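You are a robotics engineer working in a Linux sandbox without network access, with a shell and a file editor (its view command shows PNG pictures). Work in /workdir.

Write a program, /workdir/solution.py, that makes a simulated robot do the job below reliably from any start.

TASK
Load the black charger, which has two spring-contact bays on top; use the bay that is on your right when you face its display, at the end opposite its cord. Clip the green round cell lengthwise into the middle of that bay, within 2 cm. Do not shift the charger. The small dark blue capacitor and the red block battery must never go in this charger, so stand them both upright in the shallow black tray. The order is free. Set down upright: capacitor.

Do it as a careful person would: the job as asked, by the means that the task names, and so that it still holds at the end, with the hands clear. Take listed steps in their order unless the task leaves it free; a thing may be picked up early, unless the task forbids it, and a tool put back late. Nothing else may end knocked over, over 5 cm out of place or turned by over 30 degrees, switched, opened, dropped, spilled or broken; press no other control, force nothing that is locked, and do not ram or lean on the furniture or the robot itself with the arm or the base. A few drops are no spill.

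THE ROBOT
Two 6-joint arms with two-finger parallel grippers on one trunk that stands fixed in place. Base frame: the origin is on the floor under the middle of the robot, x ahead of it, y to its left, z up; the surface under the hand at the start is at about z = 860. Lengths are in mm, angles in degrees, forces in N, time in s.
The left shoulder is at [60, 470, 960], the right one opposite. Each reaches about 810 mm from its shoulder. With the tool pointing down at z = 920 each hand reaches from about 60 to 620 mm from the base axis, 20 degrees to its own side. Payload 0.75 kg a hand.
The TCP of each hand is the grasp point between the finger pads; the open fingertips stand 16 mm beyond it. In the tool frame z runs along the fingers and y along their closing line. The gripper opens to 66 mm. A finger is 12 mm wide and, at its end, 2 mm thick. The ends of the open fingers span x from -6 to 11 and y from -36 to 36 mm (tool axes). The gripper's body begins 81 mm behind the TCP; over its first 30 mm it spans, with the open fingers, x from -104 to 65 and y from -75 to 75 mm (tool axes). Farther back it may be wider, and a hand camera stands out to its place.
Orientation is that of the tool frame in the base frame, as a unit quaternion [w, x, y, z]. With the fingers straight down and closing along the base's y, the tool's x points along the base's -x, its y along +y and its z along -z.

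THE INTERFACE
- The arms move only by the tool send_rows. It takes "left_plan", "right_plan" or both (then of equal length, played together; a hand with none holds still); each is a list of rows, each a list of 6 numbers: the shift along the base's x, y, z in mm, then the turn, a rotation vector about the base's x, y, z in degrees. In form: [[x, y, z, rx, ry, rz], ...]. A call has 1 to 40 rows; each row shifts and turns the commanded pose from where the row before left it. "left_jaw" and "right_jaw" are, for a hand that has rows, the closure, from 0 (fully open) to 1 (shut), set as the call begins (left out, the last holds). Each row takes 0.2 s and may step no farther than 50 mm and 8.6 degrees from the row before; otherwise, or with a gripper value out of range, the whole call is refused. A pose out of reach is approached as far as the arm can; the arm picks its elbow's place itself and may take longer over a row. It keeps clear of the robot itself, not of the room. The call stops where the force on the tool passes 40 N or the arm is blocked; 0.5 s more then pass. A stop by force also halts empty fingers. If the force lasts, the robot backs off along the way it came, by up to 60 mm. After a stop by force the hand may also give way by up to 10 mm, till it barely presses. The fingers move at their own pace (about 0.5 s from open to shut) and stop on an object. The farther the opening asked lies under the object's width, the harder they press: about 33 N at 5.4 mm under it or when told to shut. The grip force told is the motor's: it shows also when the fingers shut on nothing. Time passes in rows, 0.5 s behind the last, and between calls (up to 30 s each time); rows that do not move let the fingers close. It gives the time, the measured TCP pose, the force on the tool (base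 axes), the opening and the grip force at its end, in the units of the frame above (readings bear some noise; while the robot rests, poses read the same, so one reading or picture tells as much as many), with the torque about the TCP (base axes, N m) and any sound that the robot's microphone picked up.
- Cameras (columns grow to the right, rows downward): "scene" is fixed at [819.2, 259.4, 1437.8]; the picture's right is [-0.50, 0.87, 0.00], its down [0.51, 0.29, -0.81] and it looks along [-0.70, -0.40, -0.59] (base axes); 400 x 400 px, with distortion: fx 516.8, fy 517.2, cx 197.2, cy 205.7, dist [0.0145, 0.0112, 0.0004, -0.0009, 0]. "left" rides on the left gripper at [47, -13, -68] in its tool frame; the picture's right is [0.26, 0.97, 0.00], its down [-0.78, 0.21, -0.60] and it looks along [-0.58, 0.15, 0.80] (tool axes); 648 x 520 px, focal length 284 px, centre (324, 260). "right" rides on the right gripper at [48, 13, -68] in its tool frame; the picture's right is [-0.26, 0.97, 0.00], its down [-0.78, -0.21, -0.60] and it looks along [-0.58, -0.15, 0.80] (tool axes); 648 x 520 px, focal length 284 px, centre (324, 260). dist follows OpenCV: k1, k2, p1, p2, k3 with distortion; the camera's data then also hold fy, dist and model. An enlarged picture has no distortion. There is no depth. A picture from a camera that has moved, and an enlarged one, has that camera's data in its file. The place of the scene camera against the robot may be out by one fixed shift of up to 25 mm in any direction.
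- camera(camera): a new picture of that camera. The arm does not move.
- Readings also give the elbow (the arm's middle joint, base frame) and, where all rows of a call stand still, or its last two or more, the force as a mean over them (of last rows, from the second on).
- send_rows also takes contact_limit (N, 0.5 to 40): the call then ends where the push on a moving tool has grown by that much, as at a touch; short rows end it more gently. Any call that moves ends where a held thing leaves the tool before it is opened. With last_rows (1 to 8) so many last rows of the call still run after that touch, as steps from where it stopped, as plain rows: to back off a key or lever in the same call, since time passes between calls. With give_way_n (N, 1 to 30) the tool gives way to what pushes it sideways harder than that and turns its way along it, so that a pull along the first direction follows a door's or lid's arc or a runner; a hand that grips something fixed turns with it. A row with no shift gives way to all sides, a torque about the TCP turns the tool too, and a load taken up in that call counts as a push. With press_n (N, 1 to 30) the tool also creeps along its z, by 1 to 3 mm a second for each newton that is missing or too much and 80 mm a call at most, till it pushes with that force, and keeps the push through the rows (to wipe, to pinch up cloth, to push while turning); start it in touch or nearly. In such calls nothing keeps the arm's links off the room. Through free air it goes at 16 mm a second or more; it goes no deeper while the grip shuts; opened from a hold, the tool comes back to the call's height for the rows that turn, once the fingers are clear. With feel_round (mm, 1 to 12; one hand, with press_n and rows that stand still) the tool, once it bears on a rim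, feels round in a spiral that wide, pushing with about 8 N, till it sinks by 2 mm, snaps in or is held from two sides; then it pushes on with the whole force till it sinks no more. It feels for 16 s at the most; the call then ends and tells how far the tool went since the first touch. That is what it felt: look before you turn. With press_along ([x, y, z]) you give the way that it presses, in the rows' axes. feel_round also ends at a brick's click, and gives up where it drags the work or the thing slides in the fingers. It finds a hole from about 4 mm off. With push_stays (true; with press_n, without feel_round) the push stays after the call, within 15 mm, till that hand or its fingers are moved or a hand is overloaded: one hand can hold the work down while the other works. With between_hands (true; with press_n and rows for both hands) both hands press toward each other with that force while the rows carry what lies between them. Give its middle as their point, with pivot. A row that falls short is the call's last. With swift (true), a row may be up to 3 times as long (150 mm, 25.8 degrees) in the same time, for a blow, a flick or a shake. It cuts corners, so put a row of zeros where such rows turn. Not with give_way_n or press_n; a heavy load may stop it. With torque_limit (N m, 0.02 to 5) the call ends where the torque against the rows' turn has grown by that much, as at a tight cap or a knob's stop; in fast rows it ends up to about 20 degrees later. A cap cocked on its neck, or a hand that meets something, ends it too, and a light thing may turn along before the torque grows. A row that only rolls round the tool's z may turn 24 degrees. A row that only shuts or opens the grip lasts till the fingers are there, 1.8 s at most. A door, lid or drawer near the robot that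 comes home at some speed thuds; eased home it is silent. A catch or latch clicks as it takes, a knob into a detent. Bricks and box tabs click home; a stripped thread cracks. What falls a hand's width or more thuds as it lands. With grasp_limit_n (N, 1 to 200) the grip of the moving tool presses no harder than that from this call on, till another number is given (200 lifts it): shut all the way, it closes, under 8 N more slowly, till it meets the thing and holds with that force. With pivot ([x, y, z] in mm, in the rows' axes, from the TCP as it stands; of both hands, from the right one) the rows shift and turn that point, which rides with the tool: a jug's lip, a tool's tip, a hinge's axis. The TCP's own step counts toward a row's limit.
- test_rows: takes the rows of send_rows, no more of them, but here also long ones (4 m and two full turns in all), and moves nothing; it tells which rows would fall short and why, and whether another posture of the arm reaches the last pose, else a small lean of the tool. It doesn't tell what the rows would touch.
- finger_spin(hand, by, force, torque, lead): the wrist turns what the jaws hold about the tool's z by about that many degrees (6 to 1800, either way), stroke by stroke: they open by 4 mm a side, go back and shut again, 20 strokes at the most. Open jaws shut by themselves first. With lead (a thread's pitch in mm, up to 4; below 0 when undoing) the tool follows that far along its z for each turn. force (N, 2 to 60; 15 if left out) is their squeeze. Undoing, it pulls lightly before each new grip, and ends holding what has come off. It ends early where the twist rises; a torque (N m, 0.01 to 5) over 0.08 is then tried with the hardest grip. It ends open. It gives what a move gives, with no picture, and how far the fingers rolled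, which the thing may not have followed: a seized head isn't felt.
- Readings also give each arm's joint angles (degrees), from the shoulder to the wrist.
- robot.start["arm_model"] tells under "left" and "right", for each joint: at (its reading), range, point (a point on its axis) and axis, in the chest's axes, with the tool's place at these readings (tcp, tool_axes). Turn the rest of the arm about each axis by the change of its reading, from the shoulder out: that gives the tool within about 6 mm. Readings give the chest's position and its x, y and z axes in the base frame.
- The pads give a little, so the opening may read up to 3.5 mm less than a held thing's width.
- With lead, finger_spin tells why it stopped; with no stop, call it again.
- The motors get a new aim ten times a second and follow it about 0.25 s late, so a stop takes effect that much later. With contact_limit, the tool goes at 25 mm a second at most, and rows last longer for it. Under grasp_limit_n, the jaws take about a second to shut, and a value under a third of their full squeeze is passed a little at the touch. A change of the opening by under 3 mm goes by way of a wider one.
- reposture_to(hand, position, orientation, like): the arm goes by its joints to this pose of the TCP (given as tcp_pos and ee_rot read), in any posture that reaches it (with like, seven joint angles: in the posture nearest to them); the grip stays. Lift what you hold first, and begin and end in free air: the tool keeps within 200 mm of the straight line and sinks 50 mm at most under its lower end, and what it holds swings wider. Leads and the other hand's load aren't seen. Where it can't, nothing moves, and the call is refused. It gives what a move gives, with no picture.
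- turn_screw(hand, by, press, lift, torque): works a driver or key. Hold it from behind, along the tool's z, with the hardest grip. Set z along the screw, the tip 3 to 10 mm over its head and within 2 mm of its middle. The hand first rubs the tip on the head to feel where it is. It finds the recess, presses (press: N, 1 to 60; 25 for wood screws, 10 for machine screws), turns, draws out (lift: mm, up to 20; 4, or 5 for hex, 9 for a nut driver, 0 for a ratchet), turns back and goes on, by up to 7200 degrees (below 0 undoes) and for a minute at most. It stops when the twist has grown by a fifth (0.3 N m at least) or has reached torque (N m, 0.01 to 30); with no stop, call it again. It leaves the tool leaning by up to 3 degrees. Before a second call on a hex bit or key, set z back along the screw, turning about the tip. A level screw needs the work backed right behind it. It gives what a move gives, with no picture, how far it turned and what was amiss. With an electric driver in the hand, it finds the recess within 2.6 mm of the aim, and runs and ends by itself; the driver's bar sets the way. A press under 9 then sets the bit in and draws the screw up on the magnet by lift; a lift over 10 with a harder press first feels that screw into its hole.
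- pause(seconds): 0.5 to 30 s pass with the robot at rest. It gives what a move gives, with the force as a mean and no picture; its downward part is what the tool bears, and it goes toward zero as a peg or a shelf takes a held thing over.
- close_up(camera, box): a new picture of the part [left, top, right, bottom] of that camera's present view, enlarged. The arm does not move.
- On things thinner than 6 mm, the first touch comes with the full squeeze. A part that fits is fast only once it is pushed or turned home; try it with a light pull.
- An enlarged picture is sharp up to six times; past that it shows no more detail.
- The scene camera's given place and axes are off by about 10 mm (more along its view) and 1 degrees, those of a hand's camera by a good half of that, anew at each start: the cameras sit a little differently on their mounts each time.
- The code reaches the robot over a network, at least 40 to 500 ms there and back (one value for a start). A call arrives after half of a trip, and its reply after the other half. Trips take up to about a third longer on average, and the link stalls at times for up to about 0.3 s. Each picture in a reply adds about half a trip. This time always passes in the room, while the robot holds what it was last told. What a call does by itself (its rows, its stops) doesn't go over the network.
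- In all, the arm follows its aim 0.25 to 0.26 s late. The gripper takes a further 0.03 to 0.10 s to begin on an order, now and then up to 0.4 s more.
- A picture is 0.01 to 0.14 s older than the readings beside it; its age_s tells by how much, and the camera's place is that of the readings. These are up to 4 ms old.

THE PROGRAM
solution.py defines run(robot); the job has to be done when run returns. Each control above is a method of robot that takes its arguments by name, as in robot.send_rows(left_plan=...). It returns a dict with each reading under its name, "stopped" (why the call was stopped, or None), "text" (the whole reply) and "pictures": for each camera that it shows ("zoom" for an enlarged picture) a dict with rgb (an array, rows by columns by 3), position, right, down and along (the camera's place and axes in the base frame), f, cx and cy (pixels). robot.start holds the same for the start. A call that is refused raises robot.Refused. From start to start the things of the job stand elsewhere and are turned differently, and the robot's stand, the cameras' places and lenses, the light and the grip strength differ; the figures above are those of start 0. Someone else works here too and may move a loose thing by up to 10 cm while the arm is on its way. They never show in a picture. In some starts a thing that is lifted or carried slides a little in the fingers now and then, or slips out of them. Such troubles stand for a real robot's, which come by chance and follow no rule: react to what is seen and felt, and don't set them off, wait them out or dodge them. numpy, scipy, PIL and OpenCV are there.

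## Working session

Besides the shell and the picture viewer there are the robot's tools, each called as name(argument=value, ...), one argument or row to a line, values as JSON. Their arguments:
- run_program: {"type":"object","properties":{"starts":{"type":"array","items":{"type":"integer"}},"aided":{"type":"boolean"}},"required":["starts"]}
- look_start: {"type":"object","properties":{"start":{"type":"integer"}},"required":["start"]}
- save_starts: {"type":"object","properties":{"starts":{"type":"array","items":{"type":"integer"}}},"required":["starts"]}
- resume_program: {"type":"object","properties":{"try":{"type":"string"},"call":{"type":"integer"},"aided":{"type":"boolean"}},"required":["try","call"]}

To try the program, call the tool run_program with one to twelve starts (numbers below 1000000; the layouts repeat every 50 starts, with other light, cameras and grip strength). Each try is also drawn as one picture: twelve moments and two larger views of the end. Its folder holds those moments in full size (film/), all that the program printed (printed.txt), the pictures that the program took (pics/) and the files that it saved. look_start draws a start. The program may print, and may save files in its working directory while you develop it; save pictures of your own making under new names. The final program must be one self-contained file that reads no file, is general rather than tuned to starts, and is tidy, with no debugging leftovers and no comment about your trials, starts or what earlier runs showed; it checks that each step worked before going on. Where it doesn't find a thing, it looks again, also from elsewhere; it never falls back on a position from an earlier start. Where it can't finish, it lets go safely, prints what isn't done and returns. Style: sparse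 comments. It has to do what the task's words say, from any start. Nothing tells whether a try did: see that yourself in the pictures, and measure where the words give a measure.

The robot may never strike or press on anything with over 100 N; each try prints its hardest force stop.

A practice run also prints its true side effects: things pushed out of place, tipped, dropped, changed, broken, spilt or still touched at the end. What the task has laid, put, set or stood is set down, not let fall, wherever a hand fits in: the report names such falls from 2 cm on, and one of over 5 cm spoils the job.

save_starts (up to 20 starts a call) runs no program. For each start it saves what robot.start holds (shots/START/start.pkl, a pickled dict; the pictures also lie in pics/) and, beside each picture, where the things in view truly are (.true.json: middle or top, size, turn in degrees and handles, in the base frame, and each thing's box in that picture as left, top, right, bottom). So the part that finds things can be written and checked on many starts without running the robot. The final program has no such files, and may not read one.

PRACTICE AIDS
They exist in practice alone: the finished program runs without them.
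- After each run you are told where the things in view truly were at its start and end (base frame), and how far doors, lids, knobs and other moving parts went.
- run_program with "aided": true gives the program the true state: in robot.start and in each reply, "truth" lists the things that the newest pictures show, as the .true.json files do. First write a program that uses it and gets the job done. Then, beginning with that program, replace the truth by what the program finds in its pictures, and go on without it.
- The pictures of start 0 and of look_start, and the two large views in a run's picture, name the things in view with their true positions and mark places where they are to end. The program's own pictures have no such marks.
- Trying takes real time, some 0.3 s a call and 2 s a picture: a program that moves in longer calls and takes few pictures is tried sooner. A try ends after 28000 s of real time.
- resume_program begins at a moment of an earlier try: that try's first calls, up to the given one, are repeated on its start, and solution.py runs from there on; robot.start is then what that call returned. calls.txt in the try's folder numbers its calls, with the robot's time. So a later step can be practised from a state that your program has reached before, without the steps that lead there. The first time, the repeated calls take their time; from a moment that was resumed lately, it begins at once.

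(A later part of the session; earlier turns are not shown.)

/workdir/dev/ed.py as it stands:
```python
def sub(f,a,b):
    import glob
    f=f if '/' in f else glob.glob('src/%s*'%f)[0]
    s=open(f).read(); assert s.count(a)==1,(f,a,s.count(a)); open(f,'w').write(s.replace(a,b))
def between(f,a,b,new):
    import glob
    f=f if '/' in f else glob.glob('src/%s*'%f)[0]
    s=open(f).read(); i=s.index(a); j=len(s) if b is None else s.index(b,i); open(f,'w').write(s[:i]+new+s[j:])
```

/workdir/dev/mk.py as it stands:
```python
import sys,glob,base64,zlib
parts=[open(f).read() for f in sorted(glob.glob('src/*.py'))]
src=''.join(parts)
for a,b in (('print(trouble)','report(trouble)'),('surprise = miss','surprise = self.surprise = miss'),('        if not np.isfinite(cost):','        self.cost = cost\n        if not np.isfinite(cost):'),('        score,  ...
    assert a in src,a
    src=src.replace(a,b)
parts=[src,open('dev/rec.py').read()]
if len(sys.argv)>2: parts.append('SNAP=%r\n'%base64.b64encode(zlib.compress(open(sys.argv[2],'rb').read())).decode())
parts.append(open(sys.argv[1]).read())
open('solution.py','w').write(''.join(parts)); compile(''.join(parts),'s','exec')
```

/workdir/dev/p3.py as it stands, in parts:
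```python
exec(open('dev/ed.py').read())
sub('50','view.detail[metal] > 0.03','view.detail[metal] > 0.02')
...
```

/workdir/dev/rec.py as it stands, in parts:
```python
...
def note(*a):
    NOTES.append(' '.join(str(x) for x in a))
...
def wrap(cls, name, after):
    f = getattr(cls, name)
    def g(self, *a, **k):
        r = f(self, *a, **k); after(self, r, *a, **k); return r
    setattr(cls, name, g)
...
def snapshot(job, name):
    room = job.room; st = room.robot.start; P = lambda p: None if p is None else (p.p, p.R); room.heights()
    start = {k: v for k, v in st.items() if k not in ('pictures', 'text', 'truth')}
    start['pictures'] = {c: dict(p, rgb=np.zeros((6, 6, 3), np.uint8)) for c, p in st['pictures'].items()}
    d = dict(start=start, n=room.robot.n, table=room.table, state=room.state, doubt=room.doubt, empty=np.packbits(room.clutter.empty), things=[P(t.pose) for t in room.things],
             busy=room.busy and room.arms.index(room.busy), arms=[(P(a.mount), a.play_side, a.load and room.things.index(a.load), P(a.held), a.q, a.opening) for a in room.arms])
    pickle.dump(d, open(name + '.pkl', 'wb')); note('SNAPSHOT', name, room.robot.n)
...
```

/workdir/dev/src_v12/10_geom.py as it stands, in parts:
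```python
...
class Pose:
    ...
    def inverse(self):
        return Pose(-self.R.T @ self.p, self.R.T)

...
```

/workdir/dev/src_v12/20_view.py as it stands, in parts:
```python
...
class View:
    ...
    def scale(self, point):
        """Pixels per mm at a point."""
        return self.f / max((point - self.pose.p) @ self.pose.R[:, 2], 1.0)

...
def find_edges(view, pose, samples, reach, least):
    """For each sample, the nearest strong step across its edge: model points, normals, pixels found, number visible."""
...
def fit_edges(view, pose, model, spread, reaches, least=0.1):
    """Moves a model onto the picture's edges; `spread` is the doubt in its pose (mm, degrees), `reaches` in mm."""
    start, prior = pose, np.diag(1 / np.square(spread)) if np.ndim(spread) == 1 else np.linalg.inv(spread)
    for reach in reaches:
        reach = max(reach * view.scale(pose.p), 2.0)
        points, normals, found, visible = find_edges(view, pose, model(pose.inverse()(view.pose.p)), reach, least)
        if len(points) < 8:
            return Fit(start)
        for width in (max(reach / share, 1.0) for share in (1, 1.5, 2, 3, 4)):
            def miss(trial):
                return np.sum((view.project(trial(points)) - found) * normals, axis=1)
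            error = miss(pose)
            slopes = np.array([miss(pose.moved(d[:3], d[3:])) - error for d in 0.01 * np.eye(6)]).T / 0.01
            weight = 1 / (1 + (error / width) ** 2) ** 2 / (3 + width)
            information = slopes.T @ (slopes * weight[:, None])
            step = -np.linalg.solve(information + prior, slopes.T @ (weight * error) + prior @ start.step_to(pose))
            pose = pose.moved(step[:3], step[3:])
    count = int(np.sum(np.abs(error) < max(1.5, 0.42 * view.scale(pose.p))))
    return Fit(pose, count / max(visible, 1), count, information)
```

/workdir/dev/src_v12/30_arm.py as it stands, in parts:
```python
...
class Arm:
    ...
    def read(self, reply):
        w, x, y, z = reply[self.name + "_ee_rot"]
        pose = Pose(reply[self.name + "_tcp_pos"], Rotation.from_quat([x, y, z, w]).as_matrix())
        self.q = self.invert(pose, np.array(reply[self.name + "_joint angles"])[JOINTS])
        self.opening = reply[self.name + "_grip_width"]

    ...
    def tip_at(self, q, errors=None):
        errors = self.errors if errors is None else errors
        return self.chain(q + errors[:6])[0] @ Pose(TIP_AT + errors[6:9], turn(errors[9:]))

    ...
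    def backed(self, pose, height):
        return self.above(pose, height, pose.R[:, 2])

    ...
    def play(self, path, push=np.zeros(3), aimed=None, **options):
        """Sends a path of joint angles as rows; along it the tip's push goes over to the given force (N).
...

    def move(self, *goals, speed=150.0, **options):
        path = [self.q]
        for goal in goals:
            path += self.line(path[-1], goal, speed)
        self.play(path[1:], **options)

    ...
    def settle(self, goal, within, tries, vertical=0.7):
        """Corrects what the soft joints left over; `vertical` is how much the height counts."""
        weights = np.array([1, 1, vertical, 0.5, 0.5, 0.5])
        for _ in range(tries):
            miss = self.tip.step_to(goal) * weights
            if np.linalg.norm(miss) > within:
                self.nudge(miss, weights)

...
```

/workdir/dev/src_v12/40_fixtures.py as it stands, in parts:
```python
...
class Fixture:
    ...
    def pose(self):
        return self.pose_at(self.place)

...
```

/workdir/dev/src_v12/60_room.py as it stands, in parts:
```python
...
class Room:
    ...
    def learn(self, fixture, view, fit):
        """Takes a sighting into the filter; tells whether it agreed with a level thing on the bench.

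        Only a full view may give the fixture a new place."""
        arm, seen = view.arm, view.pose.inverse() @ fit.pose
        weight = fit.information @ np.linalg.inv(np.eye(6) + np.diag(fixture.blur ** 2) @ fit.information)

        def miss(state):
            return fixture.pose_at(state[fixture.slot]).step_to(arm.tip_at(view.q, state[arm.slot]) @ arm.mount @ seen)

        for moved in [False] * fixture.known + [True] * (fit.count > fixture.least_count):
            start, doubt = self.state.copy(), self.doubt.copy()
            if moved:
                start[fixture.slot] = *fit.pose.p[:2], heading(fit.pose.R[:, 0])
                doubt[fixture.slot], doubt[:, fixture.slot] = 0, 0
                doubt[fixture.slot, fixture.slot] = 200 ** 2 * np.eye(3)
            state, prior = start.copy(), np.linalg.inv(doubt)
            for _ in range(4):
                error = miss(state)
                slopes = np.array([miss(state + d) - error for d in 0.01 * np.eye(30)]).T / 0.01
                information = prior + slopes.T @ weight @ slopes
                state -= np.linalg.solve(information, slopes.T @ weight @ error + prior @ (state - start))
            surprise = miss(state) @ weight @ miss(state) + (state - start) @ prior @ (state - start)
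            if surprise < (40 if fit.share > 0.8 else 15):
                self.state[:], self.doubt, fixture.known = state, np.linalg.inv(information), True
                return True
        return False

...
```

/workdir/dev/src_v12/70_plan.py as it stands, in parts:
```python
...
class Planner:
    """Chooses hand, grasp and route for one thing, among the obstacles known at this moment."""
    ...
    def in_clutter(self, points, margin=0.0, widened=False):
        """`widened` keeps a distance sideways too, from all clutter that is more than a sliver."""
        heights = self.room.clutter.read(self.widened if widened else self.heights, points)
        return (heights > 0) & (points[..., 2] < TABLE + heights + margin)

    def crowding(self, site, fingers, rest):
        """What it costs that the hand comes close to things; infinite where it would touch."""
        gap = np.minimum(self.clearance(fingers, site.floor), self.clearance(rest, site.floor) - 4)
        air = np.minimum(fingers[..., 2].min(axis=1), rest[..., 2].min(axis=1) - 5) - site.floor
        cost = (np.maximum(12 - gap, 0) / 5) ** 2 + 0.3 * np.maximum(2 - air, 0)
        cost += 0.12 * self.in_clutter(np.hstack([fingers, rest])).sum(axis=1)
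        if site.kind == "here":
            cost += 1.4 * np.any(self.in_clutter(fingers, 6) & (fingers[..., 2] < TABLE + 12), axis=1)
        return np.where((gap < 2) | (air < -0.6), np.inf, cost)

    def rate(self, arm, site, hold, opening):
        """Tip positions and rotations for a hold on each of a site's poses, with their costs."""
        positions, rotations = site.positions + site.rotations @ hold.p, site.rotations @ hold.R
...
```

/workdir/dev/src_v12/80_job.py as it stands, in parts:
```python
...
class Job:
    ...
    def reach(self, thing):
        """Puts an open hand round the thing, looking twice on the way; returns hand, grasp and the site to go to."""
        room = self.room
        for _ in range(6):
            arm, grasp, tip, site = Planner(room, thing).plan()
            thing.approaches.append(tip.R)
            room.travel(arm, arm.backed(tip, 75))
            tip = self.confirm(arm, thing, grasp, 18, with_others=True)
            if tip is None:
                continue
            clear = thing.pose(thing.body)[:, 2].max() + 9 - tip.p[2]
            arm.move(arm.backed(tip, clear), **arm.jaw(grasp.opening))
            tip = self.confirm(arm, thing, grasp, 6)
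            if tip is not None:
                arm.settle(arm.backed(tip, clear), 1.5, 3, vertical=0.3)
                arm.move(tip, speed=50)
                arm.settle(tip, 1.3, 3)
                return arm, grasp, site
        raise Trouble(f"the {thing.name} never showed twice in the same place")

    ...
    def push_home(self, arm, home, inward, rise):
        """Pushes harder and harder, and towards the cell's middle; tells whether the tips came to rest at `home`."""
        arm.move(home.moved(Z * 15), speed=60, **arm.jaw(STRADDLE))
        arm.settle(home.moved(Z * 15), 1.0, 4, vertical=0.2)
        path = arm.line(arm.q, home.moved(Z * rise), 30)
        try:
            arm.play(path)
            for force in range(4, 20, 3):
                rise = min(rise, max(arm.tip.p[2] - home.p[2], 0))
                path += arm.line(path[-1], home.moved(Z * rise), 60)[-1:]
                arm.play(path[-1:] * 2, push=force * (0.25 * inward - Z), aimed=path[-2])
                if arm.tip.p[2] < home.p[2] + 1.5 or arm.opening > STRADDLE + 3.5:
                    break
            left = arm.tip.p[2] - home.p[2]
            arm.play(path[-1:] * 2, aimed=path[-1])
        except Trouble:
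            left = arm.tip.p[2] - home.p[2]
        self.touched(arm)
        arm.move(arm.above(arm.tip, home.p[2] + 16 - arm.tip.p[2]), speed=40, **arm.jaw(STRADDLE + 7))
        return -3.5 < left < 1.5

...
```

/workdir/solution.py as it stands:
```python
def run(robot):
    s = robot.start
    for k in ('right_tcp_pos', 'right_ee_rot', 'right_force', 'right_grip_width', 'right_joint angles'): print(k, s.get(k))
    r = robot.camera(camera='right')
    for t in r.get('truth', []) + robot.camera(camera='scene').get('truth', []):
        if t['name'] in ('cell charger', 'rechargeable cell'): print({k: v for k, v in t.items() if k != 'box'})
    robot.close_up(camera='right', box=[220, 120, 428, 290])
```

```bash
cd /workdir; python3 - <<'E'
exec(open('dev/ed.py').read())
sub('20','''        reach = max(reach * view.scale(pose.p), 2.0)
        points, normals, found, visible = find_edges(view, pose, model(pose.inverse()(view.pose.p)), reach, least)
''','''        reach, samples = max(reach * view.scale(pose.p), 2.0), model(pose.inverse()(view.pose.p))
        if not samples:
            return Fit(start)
        points, normals, found, visible = find_edges(view, pose, samples, reach, least)
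''')
sub('60','''        Only a full view may give the fixture a new place."""
''','''        Only a full view may give the fixture a place, and only a clear one may change it."""
''')
sub('60','''        for moved in [False] * fixture.known + [True] * (fit.count > fixture.least_count):
''','''        convincing = fit.count > fixture.least_count and fit.share > fixture.least_share + 0.12 * fixture.known
        for moved in [False] * fixture.known + [True] * convincing:
''')
sub('30','''    def move(self, *goals, speed=150.0, **options):
''','''    def relax(self, aimed):
        """Ends a push and leaves the hand where it has got to, so that it drags nothing back with it."""
        self.halted = self.aim(aimed, self.play_side, self.push)
        self.play_side, self.push = np.zeros(6), np.zeros(3)
        self.play([self.q] * 2)

    def move(self, *goals, speed=150.0, **options):
''')
sub('80','''            arm.play(path[-1:] * 2, aimed=path[-1])
''','''            arm.relax(path[-1])
''')
sub('80','''            if tip is not None:
                arm.settle(arm.backed(tip, clear), 1.5, 3, vertical=0.3)
''','''            if tip is not None:
                # Should this grasp fail, another is preferred next time.
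                thing.approaches += [tip.R] * 3
                arm.settle(arm.backed(tip, clear), 1.5, 3, vertical=0.3)
''')
sub('70','''            cost += 1.4 * np.any(self.in_clutter(fingers, 6) & (fingers[..., 2] < TABLE + 12), axis=1)
''','''            cost += 1.4 * np.any(self.in_clutter(fingers, 6) & (fingers[..., 2] < TABLE + 12), axis=1)
            # Glassware doesn't show in the clutter map, so the hand's bulk keeps to the robot's side of a far thing.
            beyond = np.linalg.norm(rest[..., :2], axis=-1) - max(np.linalg.norm(self.thing.pose.p[:2]), 500) - 40
            cost += (np.maximum(beyond * (rest[..., 2] < TABLE + 105), 0).max(axis=1) / 20) ** 2
''')
E
cat > dev/g5.py <<'E'
_plan = Planner.plan
def plan(self):
    snapshot(type('J', (), dict(room=self.room)), 'plan_%03d' % self.room.robot.n)
    pickle.dump((self.room.things.index(self.thing), dict(TRUTH)), open('what_%03d.pkl' % self.room.robot.n, 'wb'))
    return _plan(self)
Planner.plan = plan
wrap(Arm, 'relax', lambda s, r, aimed: note('relax', s.robot.n, 'off aim', s.tip.p - s.tip_at(aimed).p, 'F', np.array(s.robot.reply[s.name + '_force'])))
E
python3 dev/mk.py dev/g5.py; ls runs/*/route_*.pkl | wc -l; ls -d runs/*/route_*.pkl | cut -d/ -f2 | uniq
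```

```text
75
047_start71044
047_start80010
047_start80012
047_start80025
047_start80039
048_start71044
048_start80010
048_start80012
048_start81025
048_start81039
048_start81044
051_start92106
051_start92210
051_start92312
051_start92520
```

run_program(
  starts=[92210,92312,92106,92520,100025,100039,100044,100012,100040,100041,100042,100043],
  aided=true,
)

```text
start 92210: the program ran to its end; ended at 13 s after 9 calls; force stops 0; side effects: none; picture: runs/056_start92210/film.png
truly, at the start (base frame, mm): rechargeable cell middle [419.0, -15.0, 867.0], turned 0.0 degrees; right charger bay top [448.0, 100.0, 896.0], turned 0.0 degrees; capacitor middle [405.0, 191.0, 875.0], turned 61.0 degrees; antistatic tray top [380.0, -150.0, 863.0], turned 0.0 degrees; block battery middle [420.0, 431.0, 884.0], turned -23.0 degrees; antistatic tray middle [380.0, -150.0, 871.0], turned 0.0 degrees; cell charger middle [430.0, 100.0, 883.0], turned 0.0 degrees; cell charger cord middle [451.0, 252.0, 878.0]; cell charger plug middle [440.0, 350.0, 881.0], turned 0.0 degrees; antistatic brush middle [490.0, 270.0, 868.0], turned 0.0 degrees; cleaning cloth middle [318.0, 418.0, 861.0]; supply lead plug middle [538.0, 50.0, 863.0], turned -90.0 degrees; blue audio board middle [535.0, 332.0, 865.0], turned -98.0 degrees; four-port controller board middle [576.0, -274.0, 882.0], turned -90.0 degrees; supply lead middle [616.0, 149.0, 863.0]; fan push switch middle [630.0, -241.0, 903.0], slid to -0.0 (shut 0.0, open 3.0)
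truly, at the end (base frame, mm): rechargeable cell middle [419.0, -15.0, 867.0], turned 0.0 degrees; right charger bay top [448.0, 100.0, 896.0], turned 0.0 degrees; capacitor middle [405.0, 191.0, 875.0], turned 61.0 degrees; antistatic tray top [380.0, -150.0, 863.0], turned 0.0 degrees; block battery middle [420.0, 431.0, 884.0], turned -23.0 degrees; left contact spring middle [413.0, 75.0, 903.0], slid to -0.0 (shut 0.0, open 3.0); right contact spring middle [448.0, 75.0, 903.0], slid to -0.0 (shut 0.0, open 3.0); cell charger middle [430.0, 100.0, 883.0], turned 0.0 degrees; cell charger cord middle [451.0, 252.0, 878.0]; supply lead plug middle [538.0, 50.0, 863.0], turned -90.0 degrees; antistatic brush middle [490.0, 270.0, 868.0], turned 0.0 degrees; cell charger plug middle [440.0, 350.0, 881.0], turned 0.0 degrees; supply lead middle [616.0, 149.0, 863.0]; antistatic tray middle [380.0, -150.0, 871.0], turned 0.0 degrees; blue audio board middle [535.0, 332.0, 865.0], turned -98.0 degrees; white lead plug middle [674.0, -5.0, 865.0], turned -177.0 degrees
truly, parts that move: fan push switch slides from 0 (shut) to 3 (open) mm: -0 at the start, -0 to -0 on the way, -0 at the end; left contact spring slides from 0 (shut) to 3 (open) mm: -0 at the start, -0 to -0 on the way, -0 at the end; right contact spring slides from 0 (shut) to 3 (open) mm: -0 at the start, -0 to -0 on the way, -0 at the end
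BUG TypeError("can't multiply sequence by non-int of type 'numpy.bool'")

start 92312: the program ran to its end; ended at 14 s after 9 calls; force stops 0; side effects: none; picture: runs/056_start92312/film.png
truly, at the start (base frame, mm): rechargeable cell middle [262.0, -145.0, 867.0], turned 0.0 degrees; right charger bay top [448.0, 0.0, 896.0], turned 0.0 degrees; capacitor middle [436.0, 112.0, 875.0], turned 14.0 degrees; antistatic tray top [380.0, -250.0, 863.0], turned 0.0 degrees; block battery middle [443.0, 302.0, 884.0], turned -24.0 degrees; antistatic tray middle [380.0, -250.0, 871.0], turned 0.0 degrees; left contact spring middle [413.0, -25.0, 903.0], slid to -0.0 (shut 0.0, open 3.0); cell charger middle [430.0, 0.0, 883.0], turned 0.0 degrees; cell charger cord middle [459.0, 154.0, 876.0]; cell charger plug middle [440.0, 250.0, 881.0], turned 0.0 degrees; supply lead plug middle [538.0, -50.0, 863.0], turned -90.0 degrees; antistatic brush middle [490.0, 170.0, 868.0], turned 0.0 degrees; cleaning cloth middle [318.0, 318.0, 861.0]; four-port controller board middle [576.0, -374.0, 882.0], turned -90.0 degrees; blue audio board middle [535.0, 232.0, 865.0], turned -98.0 degrees; fan push switch middle [630.0, -341.0, 903.0], slid to -0.0 (shut 0.0, open 3.0)
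truly, at the end (base frame, mm): rechargeable cell middle [262.0, -145.0, 867.0], turned 0.0 degrees; right charger bay top [448.0, 0.0, 896.0], turned 0.0 degrees; capacitor middle [436.0, 112.0, 875.0], turned 14.0 degrees; antistatic tray top [380.0, -250.0, 863.0], turned 0.0 degrees; block battery middle [443.0, 302.0, 884.0], turned -24.0 degrees; left contact spring middle [413.0, -25.0, 903.0], slid to -0.0 (shut 0.0, open 3.0); right contact spring middle [448.0, -25.0, 903.0], slid to -0.0 (shut 0.0, open 3.0); cell charger middle [430.0, 0.0, 883.0], turned 0.0 degrees; cell charger cord middle [459.0, 154.0, 876.0]; antistatic brush middle [490.0, 170.0, 868.0], turned 0.0 degrees; cell charger plug middle [440.0, 250.0, 881.0], turned 0.0 degrees; antistatic tray middle [380.0, -250.0, 871.0], turned 0.0 degrees; supply lead plug middle [538.0, -50.0, 863.0], turned -90.0 degrees; blue audio board middle [535.0, 232.0, 865.0], turned -98.0 degrees; supply lead middle [616.0, 49.0, 863.0]; cleaning cloth middle [318.0, 318.0, 861.0]
truly, parts that move: left contact spring slides from 0 (shut) to 3 (open) mm: -0 at the start, -0 to -0 on the way, -0 at the end; fan push switch slides from 0 (shut) to 3 (open) mm: -0 at the start, -0 to -0 on the way, -0 at the end; ultrasonic bath power switch turns from -12 (shut) to 12 (open) degrees: -12 at the start, -12 to -12 on the way, -12 at the end; right contact spring slides from 0 (shut) to 3 (open) mm: -0 at the start, -0 to -0 on the way, -0 at the end
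BUG TypeError("can't multiply sequence by non-int of type 'numpy.bool'")

start 92106: the program ran to its end; ended at 14 s after 9 calls; force stops 0; side effects: none; picture: runs/056_start92106/film.png
truly, at the start (base frame, mm): rechargeable cell middle [295.0, -157.0, 867.0], turned 0.0 degrees; right charger bay top [448.0, 0.0, 896.0], turned 0.0 degrees; capacitor middle [411.0, 113.0, 875.0], turned 53.0 degrees; antistatic tray top [380.0, -250.0, 863.0], turned 0.0 degrees; block battery middle [259.0, 218.0, 884.0], turned 20.0 degrees; cell charger middle [430.0, 0.0, 883.0], turned 0.0 degrees; antistatic tray middle [380.0, -250.0, 871.0], turned 0.0 degrees; cell charger cord middle [451.0, 152.0, 878.0]; cell charger plug middle [440.0, 250.0, 881.0], turned 0.0 degrees; antistatic brush middle [490.0, 170.0, 868.0], turned 0.0 degrees; cleaning cloth middle [318.0, 318.0, 861.0]; supply lead plug middle [538.0, -50.0, 863.0], turned -90.0 degrees; blue audio board middle [535.0, 232.0, 865.0], turned -98.0 degrees; supply lead middle [616.0, 49.0, 863.0]; four-port controller board middle [576.0, -374.0, 882.0], turned -90.0 degrees; fan push switch middle [630.0, -341.0, 903.0], slid to -0.0 (shut 0.0, open 3.0)
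truly, at the end (base frame, mm): rechargeable cell middle [295.0, -157.0, 867.0], turned 0.0 degrees; right charger bay top [448.0, 0.0, 896.0], turned 0.0 degrees; capacitor middle [411.0, 113.0, 875.0], turned 53.0 degrees; antistatic tray top [380.0, -250.0, 863.0], turned 0.0 degrees; block battery middle [259.0, 218.0, 884.0], turned 20.0 degrees; left contact spring middle [413.0, -25.0, 903.0], slid to -0.0 (shut 0.0, open 3.0); right contact spring middle [448.0, -25.0, 903.0], slid to -0.0 (shut 0.0, open 3.0); cell charger middle [430.0, 0.0, 883.0], turned 0.0 degrees; cell charger cord middle [451.0, 152.0, 878.0]; antistatic tray middle [380.0, -250.0, 871.0], turned 0.0 degrees; supply lead plug middle [538.0, -50.0, 863.0], turned -90.0 degrees; antistatic brush middle [490.0, 170.0, 868.0], turned 0.0 degrees; cell charger plug middle [440.0, 250.0, 881.0], turned 0.0 degrees; supply lead middle [616.0, 49.0, 863.0]; four-port controller board middle [576.0, -374.0, 882.0], turned -90.0 degrees; cleaning cloth middle [318.0, 318.0, 861.0]
truly, parts that move: fan push switch slides from 0 (shut) to 3 (open) mm: -0 at the start, -0 to -0 on the way, -0 at the end; ultrasonic bath power switch turns from -12 (shut) to 12 (open) degrees: -12 at the start, -12 to -12 on the way, -12 at the end; left contact spring slides from 0 (shut) to 3 (open) mm: -0 at the start, -0 to -0 on the way, -0 at the end; right contact spring slides from 0 (shut) to 3 (open) mm: -0 at the start, -0 to -0 on the way, -0 at the end
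BUG TypeError("can't multiply sequence by non-int of type 'numpy.bool'")

start 92520: the program ran to its end; ended at 12 s after 9 calls; force stops 0; side effects: none; picture: runs/056_start92520/film.png
truly, at the start (base frame, mm): rechargeable cell middle [307.0, -48.0, 867.0], turned 0.0 degrees; right charger bay top [448.0, 100.0, 896.0], turned 0.0 degrees; capacitor middle [330.0, 227.0, 875.0], turned -174.0 degrees; antistatic tray top [380.0, -150.0, 863.0], turned 0.0 degrees; block battery middle [398.0, 267.0, 884.0], turned 114.0 degrees; antistatic tray middle [380.0, -150.0, 871.0], turned 0.0 degrees; cell charger middle [430.0, 100.0, 883.0], turned 0.0 degrees; cell charger cord middle [451.0, 252.0, 878.0]; cell charger plug middle [440.0, 350.0, 881.0], turned 0.0 degrees; antistatic brush middle [490.0, 270.0, 868.0], turned 0.0 degrees; supply lead plug middle [538.0, 50.0, 863.0], turned -90.0 degrees; cleaning cloth middle [318.0, 418.0, 861.0]; blue audio board middle [535.0, 332.0, 865.0], turned -98.0 degrees; supply lead middle [616.0, 149.0, 863.0]; four-port controller board middle [576.0, -274.0, 882.0], turned -90.0 degrees; fan push switch middle [630.0, -241.0, 903.0], slid to -0.0 (shut 0.0, open 3.0)
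truly, at the end (base frame, mm): rechargeable cell middle [307.0, -48.0, 867.0], turned 0.0 degrees; right charger bay top [448.0, 100.0, 896.0], turned 0.0 degrees; capacitor middle [330.0, 227.0, 875.0], turned -174.0 degrees; antistatic tray top [380.0, -150.0, 863.0], turned 0.0 degrees; block battery middle [398.0, 267.0, 884.0], turned 114.0 degrees; left contact spring middle [413.0, 75.0, 903.0], slid to -0.0 (shut 0.0, open 3.0); right contact spring middle [448.0, 75.0, 903.0], slid to -0.0 (shut 0.0, open 3.0); cell charger middle [430.0, 100.0, 883.0], turned 0.0 degrees; supply lead plug middle [538.0, 50.0, 863.0], turned -90.0 degrees; cell charger cord middle [451.0, 252.0, 878.0]; antistatic brush middle [490.0, 270.0, 868.0], turned 0.0 degrees; supply lead middle [616.0, 149.0, 863.0]; cell charger plug middle [440.0, 350.0, 881.0], turned 0.0 degrees; blue audio board middle [535.0, 332.0, 865.0], turned -98.0 degrees; antistatic tray middle [380.0, -150.0, 871.0], turned 0.0 degrees; white lead plug middle [674.0, -5.0, 865.0], turned -177.0 degrees
truly, parts that move: fan push switch slides from 0 (shut) to 3 (open) mm: -0 at the start, -0 to -0 on the way, -0 at the end; ultrasonic bath power switch turns from -12 (shut) to 12 (open) degrees: -12 at the start, -12 to -12 on the way, -12 at the end; left contact spring slides from 0 (shut) to 3 (open) mm: -0 at the start, -0 to -0 on the way, -0 at the end; right contact spring slides from 0 (shut) to 3 (open) mm: -0 at the start, -0 to -0 on the way, -0 at the end
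BUG TypeError("can't multiply sequence by non-int of type 'numpy.bool'")

start 100025: the program ran to its end; ended at 13 s after 9 calls; force stops 0; side effects: none; picture: runs/056_start100025/film.png
truly, at the start (base frame, mm): rechargeable cell middle [323.0, -46.0, 867.0], turned 0.0 degrees; right charger bay top [448.0, 50.0, 896.0], turned 0.0 degrees; capacitor middle [211.0, 162.0, 875.0], turned 72.0 degrees; antistatic tray top [380.0, -200.0, 863.0], turned 0.0 degrees; block battery middle [427.0, 353.0, 884.0], turned -2.0 degrees; cell charger middle [430.0, 50.0, 883.0], turned 0.0 degrees; cell charger cord middle [451.0, 202.0, 878.0]; antistatic tray middle [380.0, -200.0, 871.0], turned 0.0 degrees; cell charger plug middle [440.0, 300.0, 881.0], turned 0.0 degrees; antistatic brush middle [490.0, 220.0, 868.0], turned 0.0 degrees; cleaning cloth middle [318.0, 368.0, 861.0]; blue audio board middle [535.0, 282.0, 865.0], turned -98.0 degrees; supply lead plug middle [538.0, 0.0, 863.0], turned -90.0 degrees; supply lead middle [616.0, 99.0, 863.0]; lab beaker middle [525.0, 440.0, 907.0], turned -90.0 degrees; four-port controller board middle [576.0, -324.0, 882.0], turned -90.0 degrees
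truly, at the end (base frame, mm): rechargeable cell middle [323.0, -46.0, 867.0], turned 0.0 degrees; right charger bay top [448.0, 50.0, 896.0], turned 0.0 degrees; capacitor middle [211.0, 162.0, 875.0], turned 72.0 degrees; antistatic tray top [380.0, -200.0, 863.0], turned 0.0 degrees; block battery middle [427.0, 353.0, 884.0], turned -2.0 degrees; left contact spring middle [413.0, 25.0, 903.0], slid to -0.0 (shut 0.0, open 3.0); right contact spring middle [448.0, 25.0, 903.0], slid to -0.0 (shut 0.0, open 3.0); cell charger middle [430.0, 50.0, 883.0], turned 0.0 degrees; cell charger cord middle [451.0, 202.0, 878.0]; supply lead plug middle [538.0, 0.0, 863.0], turned -90.0 degrees; antistatic brush middle [490.0, 220.0, 868.0], turned 0.0 degrees; cell charger plug middle [440.0, 300.0, 881.0], turned 0.0 degrees; antistatic tray middle [380.0, -200.0, 871.0], turned 0.0 degrees; supply lead middle [616.0, 99.0, 863.0]; blue audio board middle [535.0, 282.0, 865.0], turned -98.0 degrees; cleaning cloth middle [318.0, 368.0, 861.0]
truly, parts that move: ultrasonic bath power switch turns from -12 (shut) to 12 (open) degrees: -12 at the start, -12 to -12 on the way, -12 at the end; left contact spring slides from 0 (shut) to 3 (open) mm: -0 at the start, -0 to -0 on the way, -0 at the end; right contact spring slides from 0 (shut) to 3 (open) mm: -0 at the start, -0 to -0 on the way, -0 at the end
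BUG TypeError("can't multiply sequence by non-int of type 'numpy.bool'")

start 100039: the program ran to its end; ended at 12 s after 9 calls; force stops 0; side effects: none; picture: runs/056_start100039/film.png
truly, at the start (base frame, mm): rechargeable cell middle [249.0, -20.0, 867.0], turned 0.0 degrees; right charger bay top [448.0, 100.0, 896.0], turned 0.0 degrees; capacitor middle [351.0, 119.0, 875.0], turned 80.0 degrees; antistatic tray top [380.0, -150.0, 863.0], turned 0.0 degrees; block battery middle [427.0, 417.0, 884.0], turned -118.0 degrees; cell charger middle [430.0, 100.0, 883.0], turned 0.0 degrees; antistatic tray middle [380.0, -150.0, 871.0], turned 0.0 degrees; cell charger cord middle [451.0, 252.0, 878.0]; antistatic brush middle [490.0, 270.0, 868.0], turned 0.0 degrees; cell charger plug middle [440.0, 350.0, 881.0], turned 0.0 degrees; supply lead plug middle [538.0, 50.0, 863.0], turned -90.0 degrees; cleaning cloth middle [318.0, 418.0, 861.0]; blue audio board middle [535.0, 332.0, 865.0], turned -98.0 degrees; supply lead middle [616.0, 149.0, 863.0]; four-port controller board middle [576.0, -274.0, 882.0], turned -90.0 degrees; fan push switch middle [630.0, -241.0, 903.0], slid to -0.0 (shut 0.0, open 3.0)
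truly, at the end (base frame, mm): rechargeable cell middle [249.0, -20.0, 867.0], turned 0.0 degrees; right charger bay top [448.0, 100.0, 896.0], turned 0.0 degrees; capacitor middle [351.0, 119.0, 875.0], turned 80.0 degrees; antistatic tray top [380.0, -150.0, 863.0], turned 0.0 degrees; block battery middle [427.0, 417.0, 884.0], turned -118.0 degrees; left contact spring middle [413.0, 75.0, 903.0], slid to -0.0 (shut 0.0, open 3.0); right contact spring middle [448.0, 75.0, 903.0], slid to -0.0 (shut 0.0, open 3.0); cell charger middle [430.0, 100.0, 883.0], turned 0.0 degrees; cell charger cord middle [451.0, 252.0, 878.0]; supply lead plug middle [538.0, 50.0, 863.0], turned -90.0 degrees; antistatic brush middle [490.0, 270.0, 868.0], turned 0.0 degrees; cell charger plug middle [440.0, 350.0, 881.0], turned 0.0 degrees; supply lead middle [616.0, 149.0, 863.0]; antistatic tray middle [380.0, -150.0, 871.0], turned 0.0 degrees; blue audio board middle [535.0, 332.0, 865.0], turned -98.0 degrees; white lead plug middle [674.0, -5.0, 865.0], turned -177.0 degrees
truly, parts that move: fan push switch slides from 0 (shut) to 3 (open) mm: -0 at the start, -0 to -0 on the way, -0 at the end; left contact spring slides from 0 (shut) to 3 (open) mm: -0 at the start, -0 to -0 on the way, -0 at the end; right contact spring slides from 0 (shut) to 3 (open) mm: -0 at the start, -0 to -0 on the way, -0 at the end
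BUG TypeError("can't multiply sequence by non-int of type 'numpy.bool'")

start 100044: the program ran to its end; ended at 15 s after 9 calls; force stops 0; side effects: none; picture: runs/056_start100044/film.png
truly, at the start (base frame, mm): rechargeable cell middle [356.0, 25.0, 867.0], turned 0.0 degrees; right charger bay top [448.0, 50.0, 896.0], turned 0.0 degrees; capacitor middle [252.0, 89.0, 875.0], turned 172.0 degrees; antistatic tray top [380.0, -200.0, 863.0], turned 0.0 degrees; block battery middle [435.0, 353.0, 884.0], turned 146.0 degrees; cell charger cord middle [451.0, 202.0, 878.0]; cell charger middle [430.0, 50.0, 883.0], turned 0.0 degrees; antistatic tray middle [380.0, -200.0, 871.0], turned 0.0 degrees; cell charger plug middle [440.0, 300.0, 881.0], turned 0.0 degrees; antistatic brush middle [490.0, 220.0, 868.0], turned 0.0 degrees; cleaning cloth middle [318.0, 368.0, 861.0]; blue audio board middle [535.0, 282.0, 865.0], turned -98.0 degrees; supply lead plug middle [538.0, 0.0, 863.0], turned -90.0 degrees; supply lead middle [616.0, 99.0, 863.0]; lab beaker middle [525.0, 440.0, 907.0], turned -90.0 degrees; ultrasonic bath power switch middle [617.0, 374.0, 891.0], turned to -12.0 degrees (shut -12.0, open 12.0)
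truly, at the end (base frame, mm): rechargeable cell middle [356.0, 25.0, 867.0], turned 0.0 degrees; right charger bay top [448.0, 50.0, 896.0], turned 0.0 degrees; capacitor middle [252.0, 89.0, 875.0], turned 172.0 degrees; antistatic tray top [380.0, -200.0, 863.0], turned 0.0 degrees; block battery middle [435.0, 353.0, 884.0], turned 146.0 degrees; left contact spring middle [413.0, 25.0, 903.0], slid to -0.0 (shut 0.0, open 3.0); right contact spring middle [448.0, 25.0, 903.0], slid to -0.0 (shut 0.0, open 3.0); cell charger middle [430.0, 50.0, 883.0], turned 0.0 degrees; cell charger cord middle [451.0, 202.0, 878.0]; antistatic brush middle [490.0, 220.0, 868.0], turned 0.0 degrees; supply lead plug middle [538.0, 0.0, 863.0], turned -90.0 degrees; cell charger plug middle [440.0, 300.0, 881.0], turned 0.0 degrees; antistatic tray middle [380.0, -200.0, 871.0], turned 0.0 degrees; supply lead middle [616.0, 99.0, 863.0]; blue audio board middle [535.0, 282.0, 865.0], turned -98.0 degrees; cleaning cloth middle [318.0, 368.0, 861.0]
truly, parts that move: ultrasonic bath power switch turns from -12 (shut) to 12 (open) degrees: -12 at the start, -12 to -12 on the way, -12 at the end; left contact spring slides from 0 (shut) to 3 (open) mm: -0 at the start, -0 to -0 on the way, -0 at the end; right contact spring slides from 0 (shut) to 3 (open) mm: -0 at the start, -0 to -0 on the way, -0 at the end
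BUG TypeError("can't multiply sequence by non-int of type 'numpy.bool'")

start 100012: the program ran to its end; ended at 12 s after 9 calls; force stops 0; side effects: none; picture: runs/056_start100012/film.png
truly, at the start (base frame, mm): rechargeable cell middle [262.0, -145.0, 867.0], turned 0.0 degrees; right charger bay top [448.0, 0.0, 896.0], turned 0.0 degrees; capacitor middle [436.0, 113.0, 875.0], turned 14.0 degrees; antistatic tray top [380.0, -250.0, 863.0], turned 0.0 degrees; block battery middle [443.0, 302.0, 884.0], turned -24.0 degrees; antistatic tray middle [380.0, -250.0, 871.0], turned 0.0 degrees; left contact spring middle [413.0, -25.0, 903.0], slid to -0.0 (shut 0.0, open 3.0); cell charger middle [430.0, 0.0, 883.0], turned 0.0 degrees; right contact spring middle [448.0, -25.0, 903.0], slid to -0.0 (shut 0.0, open 3.0); cell charger cord middle [458.0, 154.0, 876.0]; cell charger plug middle [440.0, 250.0, 881.0], turned 0.0 degrees; antistatic brush middle [490.0, 170.0, 868.0], turned 0.0 degrees; cleaning cloth middle [318.0, 318.0, 861.0]; supply lead plug middle [538.0, -50.0, 863.0], turned -90.0 degrees; blue audio board middle [535.0, 232.0, 865.0], turned -98.0 degrees; four-port controller board middle [576.0, -374.0, 882.0], turned -90.0 degrees
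truly, at the end (base frame, mm): rechargeable cell middle [262.0, -145.0, 867.0], turned 0.0 degrees; right charger bay top [448.0, 0.0, 896.0], turned 0.0 degrees; capacitor middle [436.0, 113.0, 875.0], turned 14.0 degrees; antistatic tray top [380.0, -250.0, 863.0], turned 0.0 degrees; block battery middle [443.0, 302.0, 884.0], turned -24.0 degrees; left contact spring middle [413.0, -25.0, 903.0], slid to -0.0 (shut 0.0, open 3.0); right contact spring middle [448.0, -25.0, 903.0], slid to -0.0 (shut 0.0, open 3.0); cell charger middle [430.0, 0.0, 883.0], turned 0.0 degrees; cell charger cord middle [458.0, 154.0, 876.0]; antistatic brush middle [490.0, 170.0, 868.0], turned 0.0 degrees; antistatic tray middle [380.0, -250.0, 871.0], turned 0.0 degrees; supply lead plug middle [538.0, -50.0, 863.0], turned -90.0 degrees; cell charger plug middle [440.0, 250.0, 881.0], turned 0.0 degrees; supply lead middle [616.0, 49.0, 863.0]; blue audio board middle [535.0, 232.0, 865.0], turned -98.0 degrees; cleaning cloth middle [318.0, 318.0, 861.0]
truly, parts that move: left contact spring slides from 0 (shut) to 3 (open) mm: -0 at the start, -0 to -0 on the way, -0 at the end; right contact spring slides from 0 (shut) to 3 (open) mm: -0 at the start, -0 to -0 on the way, -0 at the end; ultrasonic bath power switch turns from -12 (shut) to 12 (open) degrees: -12 at the start, -12 to -12 on the way, -12 at the end
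BUG TypeError("can't multiply sequence by non-int of type 'numpy.bool'")

start 100040: the program ran to its end; ended at 16 s after 9 calls; force stops 0; side effects: none; picture: runs/056_start100040/film.png
truly, at the start (base frame, mm): rechargeable cell middle [332.0, 96.0, 867.0], turned 0.0 degrees; right charger bay top [448.0, 100.0, 896.0], turned 0.0 degrees; capacitor middle [324.0, 149.0, 875.0], turned 126.0 degrees; antistatic tray top [380.0, -150.0, 863.0], turned 0.0 degrees; block battery middle [361.0, 282.0, 884.0], turned 69.0 degrees; cell charger cord middle [451.0, 252.0, 878.0]; cell charger plug middle [440.0, 350.0, 881.0], turned 0.0 degrees; antistatic brush middle [490.0, 270.0, 868.0], turned 0.0 degrees; antistatic tray middle [380.0, -150.0, 871.0], turned 0.0 degrees; cell charger middle [430.0, 100.0, 883.0], turned 0.0 degrees; left contact spring middle [413.0, 75.0, 903.0], slid to -0.0 (shut 0.0, open 3.0); right contact spring middle [448.0, 75.0, 903.0], slid to -0.0 (shut 0.0, open 3.0); blue audio board middle [535.0, 332.0, 865.0], turned -98.0 degrees; cleaning cloth middle [318.0, 418.0, 861.0]; lab beaker middle [525.0, 490.0, 907.0], turned -90.0 degrees; supply lead middle [616.0, 149.0, 863.0]
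truly, at the end (base frame, mm): rechargeable cell middle [332.0, 96.0, 867.0], turned 0.0 degrees; right charger bay top [448.0, 100.0, 896.0], turned 0.0 degrees; capacitor middle [324.0, 149.0, 875.0], turned 126.0 degrees; antistatic tray top [380.0, -150.0, 863.0], turned 0.0 degrees; block battery middle [361.0, 282.0, 884.0], turned 69.0 degrees; left contact spring middle [413.0, 75.0, 903.0], slid to -0.0 (shut 0.0, open 3.0); right contact spring middle [448.0, 75.0, 903.0], slid to -0.0 (shut 0.0, open 3.0); cell charger middle [430.0, 100.0, 883.0], turned 0.0 degrees; cell charger cord middle [451.0, 252.0, 878.0]; supply lead plug middle [538.0, 50.0, 863.0], turned -90.0 degrees; antistatic brush middle [490.0, 270.0, 868.0], turned 0.0 degrees; supply lead middle [616.0, 149.0, 863.0]; cell charger plug middle [440.0, 350.0, 881.0], turned 0.0 degrees; antistatic tray middle [380.0, -150.0, 871.0], turned 0.0 degrees; blue audio board middle [535.0, 332.0, 865.0], turned -98.0 degrees; white lead plug middle [674.0, -5.0, 865.0], turned -177.0 degrees
truly, parts that move: left contact spring slides from 0 (shut) to 3 (open) mm: -0 at the start, -0 to -0 on the way, -0 at the end; right contact spring slides from 0 (shut) to 3 (open) mm: -0 at the start, -0 to -0 on the way, -0 at the end; ultrasonic bath power switch turns from -12 (shut) to 12 (open) degrees: -12 at the start, -12 to -12 on the way, -12 at the end; voltage dial turns from 0 (shut) to 240 (open) degrees: 0 at the start, 0 to 0 on the way, 0 at the end
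BUG TypeError("can't multiply sequence by non-int of type 'numpy.bool'")

start 100041: the program ran to its end; ended at 12 s after 9 calls; force stops 0; side effects: none; picture: runs/056_start100041/film.png
truly, at the start (base frame, mm): rechargeable cell middle [312.0, -33.0, 867.0], turned 0.0 degrees; right charger bay top [448.0, 0.0, 896.0], turned 0.0 degrees; capacitor middle [259.0, 82.0, 875.0], turned -143.0 degrees; antistatic tray top [380.0, -250.0, 863.0], turned 0.0 degrees; block battery middle [371.0, 213.0, 884.0], turned -88.0 degrees; antistatic tray middle [380.0, -250.0, 871.0], turned 0.0 degrees; left contact spring middle [413.0, -25.0, 903.0], slid to -0.0 (shut 0.0, open 3.0); cell charger middle [430.0, 0.0, 883.0], turned 0.0 degrees; cell charger cord middle [451.0, 152.0, 878.0]; cell charger plug middle [440.0, 250.0, 881.0], turned 0.0 degrees; antistatic brush middle [490.0, 170.0, 868.0], turned 0.0 degrees; cleaning cloth middle [318.0, 318.0, 861.0]; supply lead plug middle [538.0, -50.0, 863.0], turned -90.0 degrees; blue audio board middle [535.0, 232.0, 865.0], turned -98.0 degrees; four-port controller board middle [576.0, -374.0, 882.0], turned -90.0 degrees; fan push switch middle [630.0, -341.0, 903.0], slid to -0.0 (shut 0.0, open 3.0)
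truly, at the end (base frame, mm): rechargeable cell middle [312.0, -33.0, 867.0], turned 0.0 degrees; right charger bay top [448.0, 0.0, 896.0], turned 0.0 degrees; capacitor middle [259.0, 82.0, 875.0], turned -143.0 degrees; antistatic tray top [380.0, -250.0, 863.0], turned 0.0 degrees; block battery middle [371.0, 213.0, 884.0], turned -88.0 degrees; left contact spring middle [413.0, -25.0, 903.0], slid to -0.0 (shut 0.0, open 3.0); right contact spring middle [448.0, -25.0, 903.0], slid to -0.0 (shut 0.0, open 3.0); cell charger middle [430.0, 0.0, 883.0], turned 0.0 degrees; cell charger cord middle [451.0, 152.0, 878.0]; antistatic brush middle [490.0, 170.0, 868.0], turned 0.0 degrees; antistatic tray middle [380.0, -250.0, 871.0], turned 0.0 degrees; supply lead plug middle [538.0, -50.0, 863.0], turned -90.0 degrees; cell charger plug middle [440.0, 250.0, 881.0], turned 0.0 degrees; supply lead middle [616.0, 49.0, 863.0]; blue audio board middle [535.0, 232.0, 865.0], turned -98.0 degrees; cleaning cloth middle [318.0, 318.0, 861.0]
truly, parts that move: left contact spring slides from 0 (shut) to 3 (open) mm: -0 at the start, -0 to -0 on the way, -0 at the end; fan push switch slides from 0 (shut) to 3 (open) mm: -0 at the start, -0 to -0 on the way, -0 at the end; ultrasonic bath power switch turns from -12 (shut) to 12 (open) degrees: -12 at the start, -12 to -12 on the way, -12 at the end; right contact spring slides from 0 (shut) to 3 (open) mm: -0 at the start, -0 to -0 on the way, -0 at the end
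BUG TypeError("can't multiply sequence by non-int of type 'numpy.bool'")

start 100042: the program ran to its end; ended at 12 s after 9 calls; force stops 0; side effects: none; picture: runs/056_start100042/film.png
truly, at the start (base frame, mm): rechargeable cell middle [338.0, -3.0, 867.0], turned 0.0 degrees; right charger bay top [448.0, 50.0, 896.0], turned 0.0 degrees; capacitor middle [270.0, 138.0, 875.0], turned 162.0 degrees; antistatic tray top [380.0, -200.0, 863.0], turned 0.0 degrees; block battery middle [324.0, 251.0, 884.0], turned -73.0 degrees; cell charger middle [430.0, 50.0, 883.0], turned 0.0 degrees; cell charger cord middle [451.0, 202.0, 878.0]; antistatic tray middle [380.0, -200.0, 871.0], turned 0.0 degrees; cell charger plug middle [440.0, 300.0, 881.0], turned 0.0 degrees; antistatic brush middle [490.0, 220.0, 868.0], turned 0.0 degrees; cleaning cloth middle [318.0, 368.0, 861.0]; supply lead plug middle [538.0, 0.0, 863.0], turned -90.0 degrees; blue audio board middle [535.0, 282.0, 865.0], turned -98.0 degrees; supply lead middle [616.0, 99.0, 863.0]; lab beaker middle [525.0, 440.0, 907.0], turned -90.0 degrees; ultrasonic bath power switch middle [617.0, 374.0, 891.0], turned to -12.0 degrees (shut -12.0, open 12.0)
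truly, at the end (base frame, mm): rechargeable cell middle [338.0, -3.0, 867.0], turned 0.0 degrees; right charger bay top [448.0, 50.0, 896.0], turned 0.0 degrees; capacitor middle [270.0, 138.0, 875.0], turned 162.0 degrees; antistatic tray top [380.0, -200.0, 863.0], turned 0.0 degrees; block battery middle [324.0, 251.0, 884.0], turned -73.0 degrees; left contact spring middle [413.0, 25.0, 903.0], slid to -0.0 (shut 0.0, open 3.0); right contact spring middle [448.0, 25.0, 903.0], slid to -0.0 (shut 0.0, open 3.0); cell charger middle [430.0, 50.0, 883.0], turned 0.0 degrees; cell charger cord middle [451.0, 202.0, 878.0]; supply lead plug middle [538.0, 0.0, 863.0], turned -90.0 degrees; antistatic brush middle [490.0, 220.0, 868.0], turned 0.0 degrees; cell charger plug middle [440.0, 300.0, 881.0], turned 0.0 degrees; supply lead middle [616.0, 99.0, 863.0]; antistatic tray middle [380.0, -200.0, 871.0], turned 0.0 degrees; blue audio board middle [535.0, 282.0, 865.0], turned -98.0 degrees; cleaning cloth middle [318.0, 368.0, 861.0]
truly, parts that move: ultrasonic bath power switch turns from -12 (shut) to 12 (open) degrees: -12 at the start, -12 to -12 on the way, -12 at the end; left contact spring slides from 0 (shut) to 3 (open) mm: -0 at the start, -0 to -0 on the way, -0 at the end; right contact spring slides from 0 (shut) to 3 (open) mm: -0 at the start, -0 to -0 on the way, -0 at the end
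BUG TypeError("can't multiply sequence by non-int of type 'numpy.bool'")

start 100043: the program ran to its end; ended at 14 s after 9 calls; force stops 0; side effects: none; picture: runs/056_start100043/film.png
truly, at the start (base frame, mm): rechargeable cell middle [424.0, -56.0, 867.0], turned 0.0 degrees; right charger bay top [448.0, 50.0, 896.0], turned 0.0 degrees; capacitor middle [328.0, 166.0, 875.0], turned 84.0 degrees; antistatic tray top [380.0, -200.0, 863.0], turned 0.0 degrees; block battery middle [347.0, 246.0, 884.0], turned -41.0 degrees; left contact spring middle [413.0, 25.0, 903.0], slid to -0.0 (shut 0.0, open 3.0); cell charger middle [430.0, 50.0, 883.0], turned 0.0 degrees; antistatic tray middle [380.0, -200.0, 871.0], turned 0.0 degrees; cell charger cord middle [451.0, 202.0, 878.0]; cell charger plug middle [440.0, 300.0, 881.0], turned 0.0 degrees; antistatic brush middle [490.0, 220.0, 868.0], turned 0.0 degrees; supply lead plug middle [538.0, 0.0, 863.0], turned -90.0 degrees; cleaning cloth middle [318.0, 368.0, 861.0]; blue audio board middle [535.0, 282.0, 865.0], turned -98.0 degrees; supply lead middle [616.0, 99.0, 863.0]; four-port controller board middle [576.0, -324.0, 882.0], turned -90.0 degrees
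truly, at the end (base frame, mm): rechargeable cell middle [424.0, -56.0, 867.0], turned 0.0 degrees; right charger bay top [448.0, 50.0, 896.0], turned 0.0 degrees; capacitor middle [328.0, 166.0, 875.0], turned 84.0 degrees; antistatic tray top [380.0, -200.0, 863.0], turned 0.0 degrees; block battery middle [347.0, 246.0, 884.0], turned -41.0 degrees; left contact spring middle [413.0, 25.0, 903.0], slid to -0.0 (shut 0.0, open 3.0); right contact spring middle [448.0, 25.0, 903.0], slid to -0.0 (shut 0.0, open 3.0); cell charger middle [430.0, 50.0, 883.0], turned 0.0 degrees; cell charger cord middle [451.0, 202.0, 878.0]; supply lead plug middle [538.0, 0.0, 863.0], turned -90.0 degrees; antistatic brush middle [490.0, 220.0, 868.0], turned 0.0 degrees; supply lead middle [616.0, 99.0, 863.0]; antistatic tray middle [380.0, -200.0, 871.0], turned 0.0 degrees; cell charger plug middle [440.0, 300.0, 881.0], turned 0.0 degrees; white lead plug middle [674.0, -55.0, 865.0], turned -177.0 degrees; four-port controller board middle [576.0, -324.0, 882.0], turned -90.0 degrees
truly, parts that move: left contact spring slides from 0 (shut) to 3 (open) mm: -0 at the start, -0 to -0 on the way, -0 at the end; ultrasonic bath power switch turns from -12 (shut) to 12 (open) degrees: -12 at the start, -12 to -12 on the way, -12 at the end; bath start button slides from 0 (shut) to 2 (open) mm: -0 at the start, -0 to -0 on the way, -0 at the end; voltage dial turns from 0 (shut) to 240 (open) degrees: 0 at the start, 0 to 0 on the way, 0 at the end; right contact spring slides from 0 (shut) to 3 (open) mm: -0 at the start, -0 to -0 on the way, -0 at the end
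BUG TypeError("can't multiply sequence by non-int of type 'numpy.bool'")
```

```bash
cd /workdir; python3 - <<'E'
exec(open('dev/ed.py').read())
sub('60','[True] * convincing','[True] * bool(convincing)')
E
python3 dev/mk.py dev/g5.py
```

```text
(no output)
```

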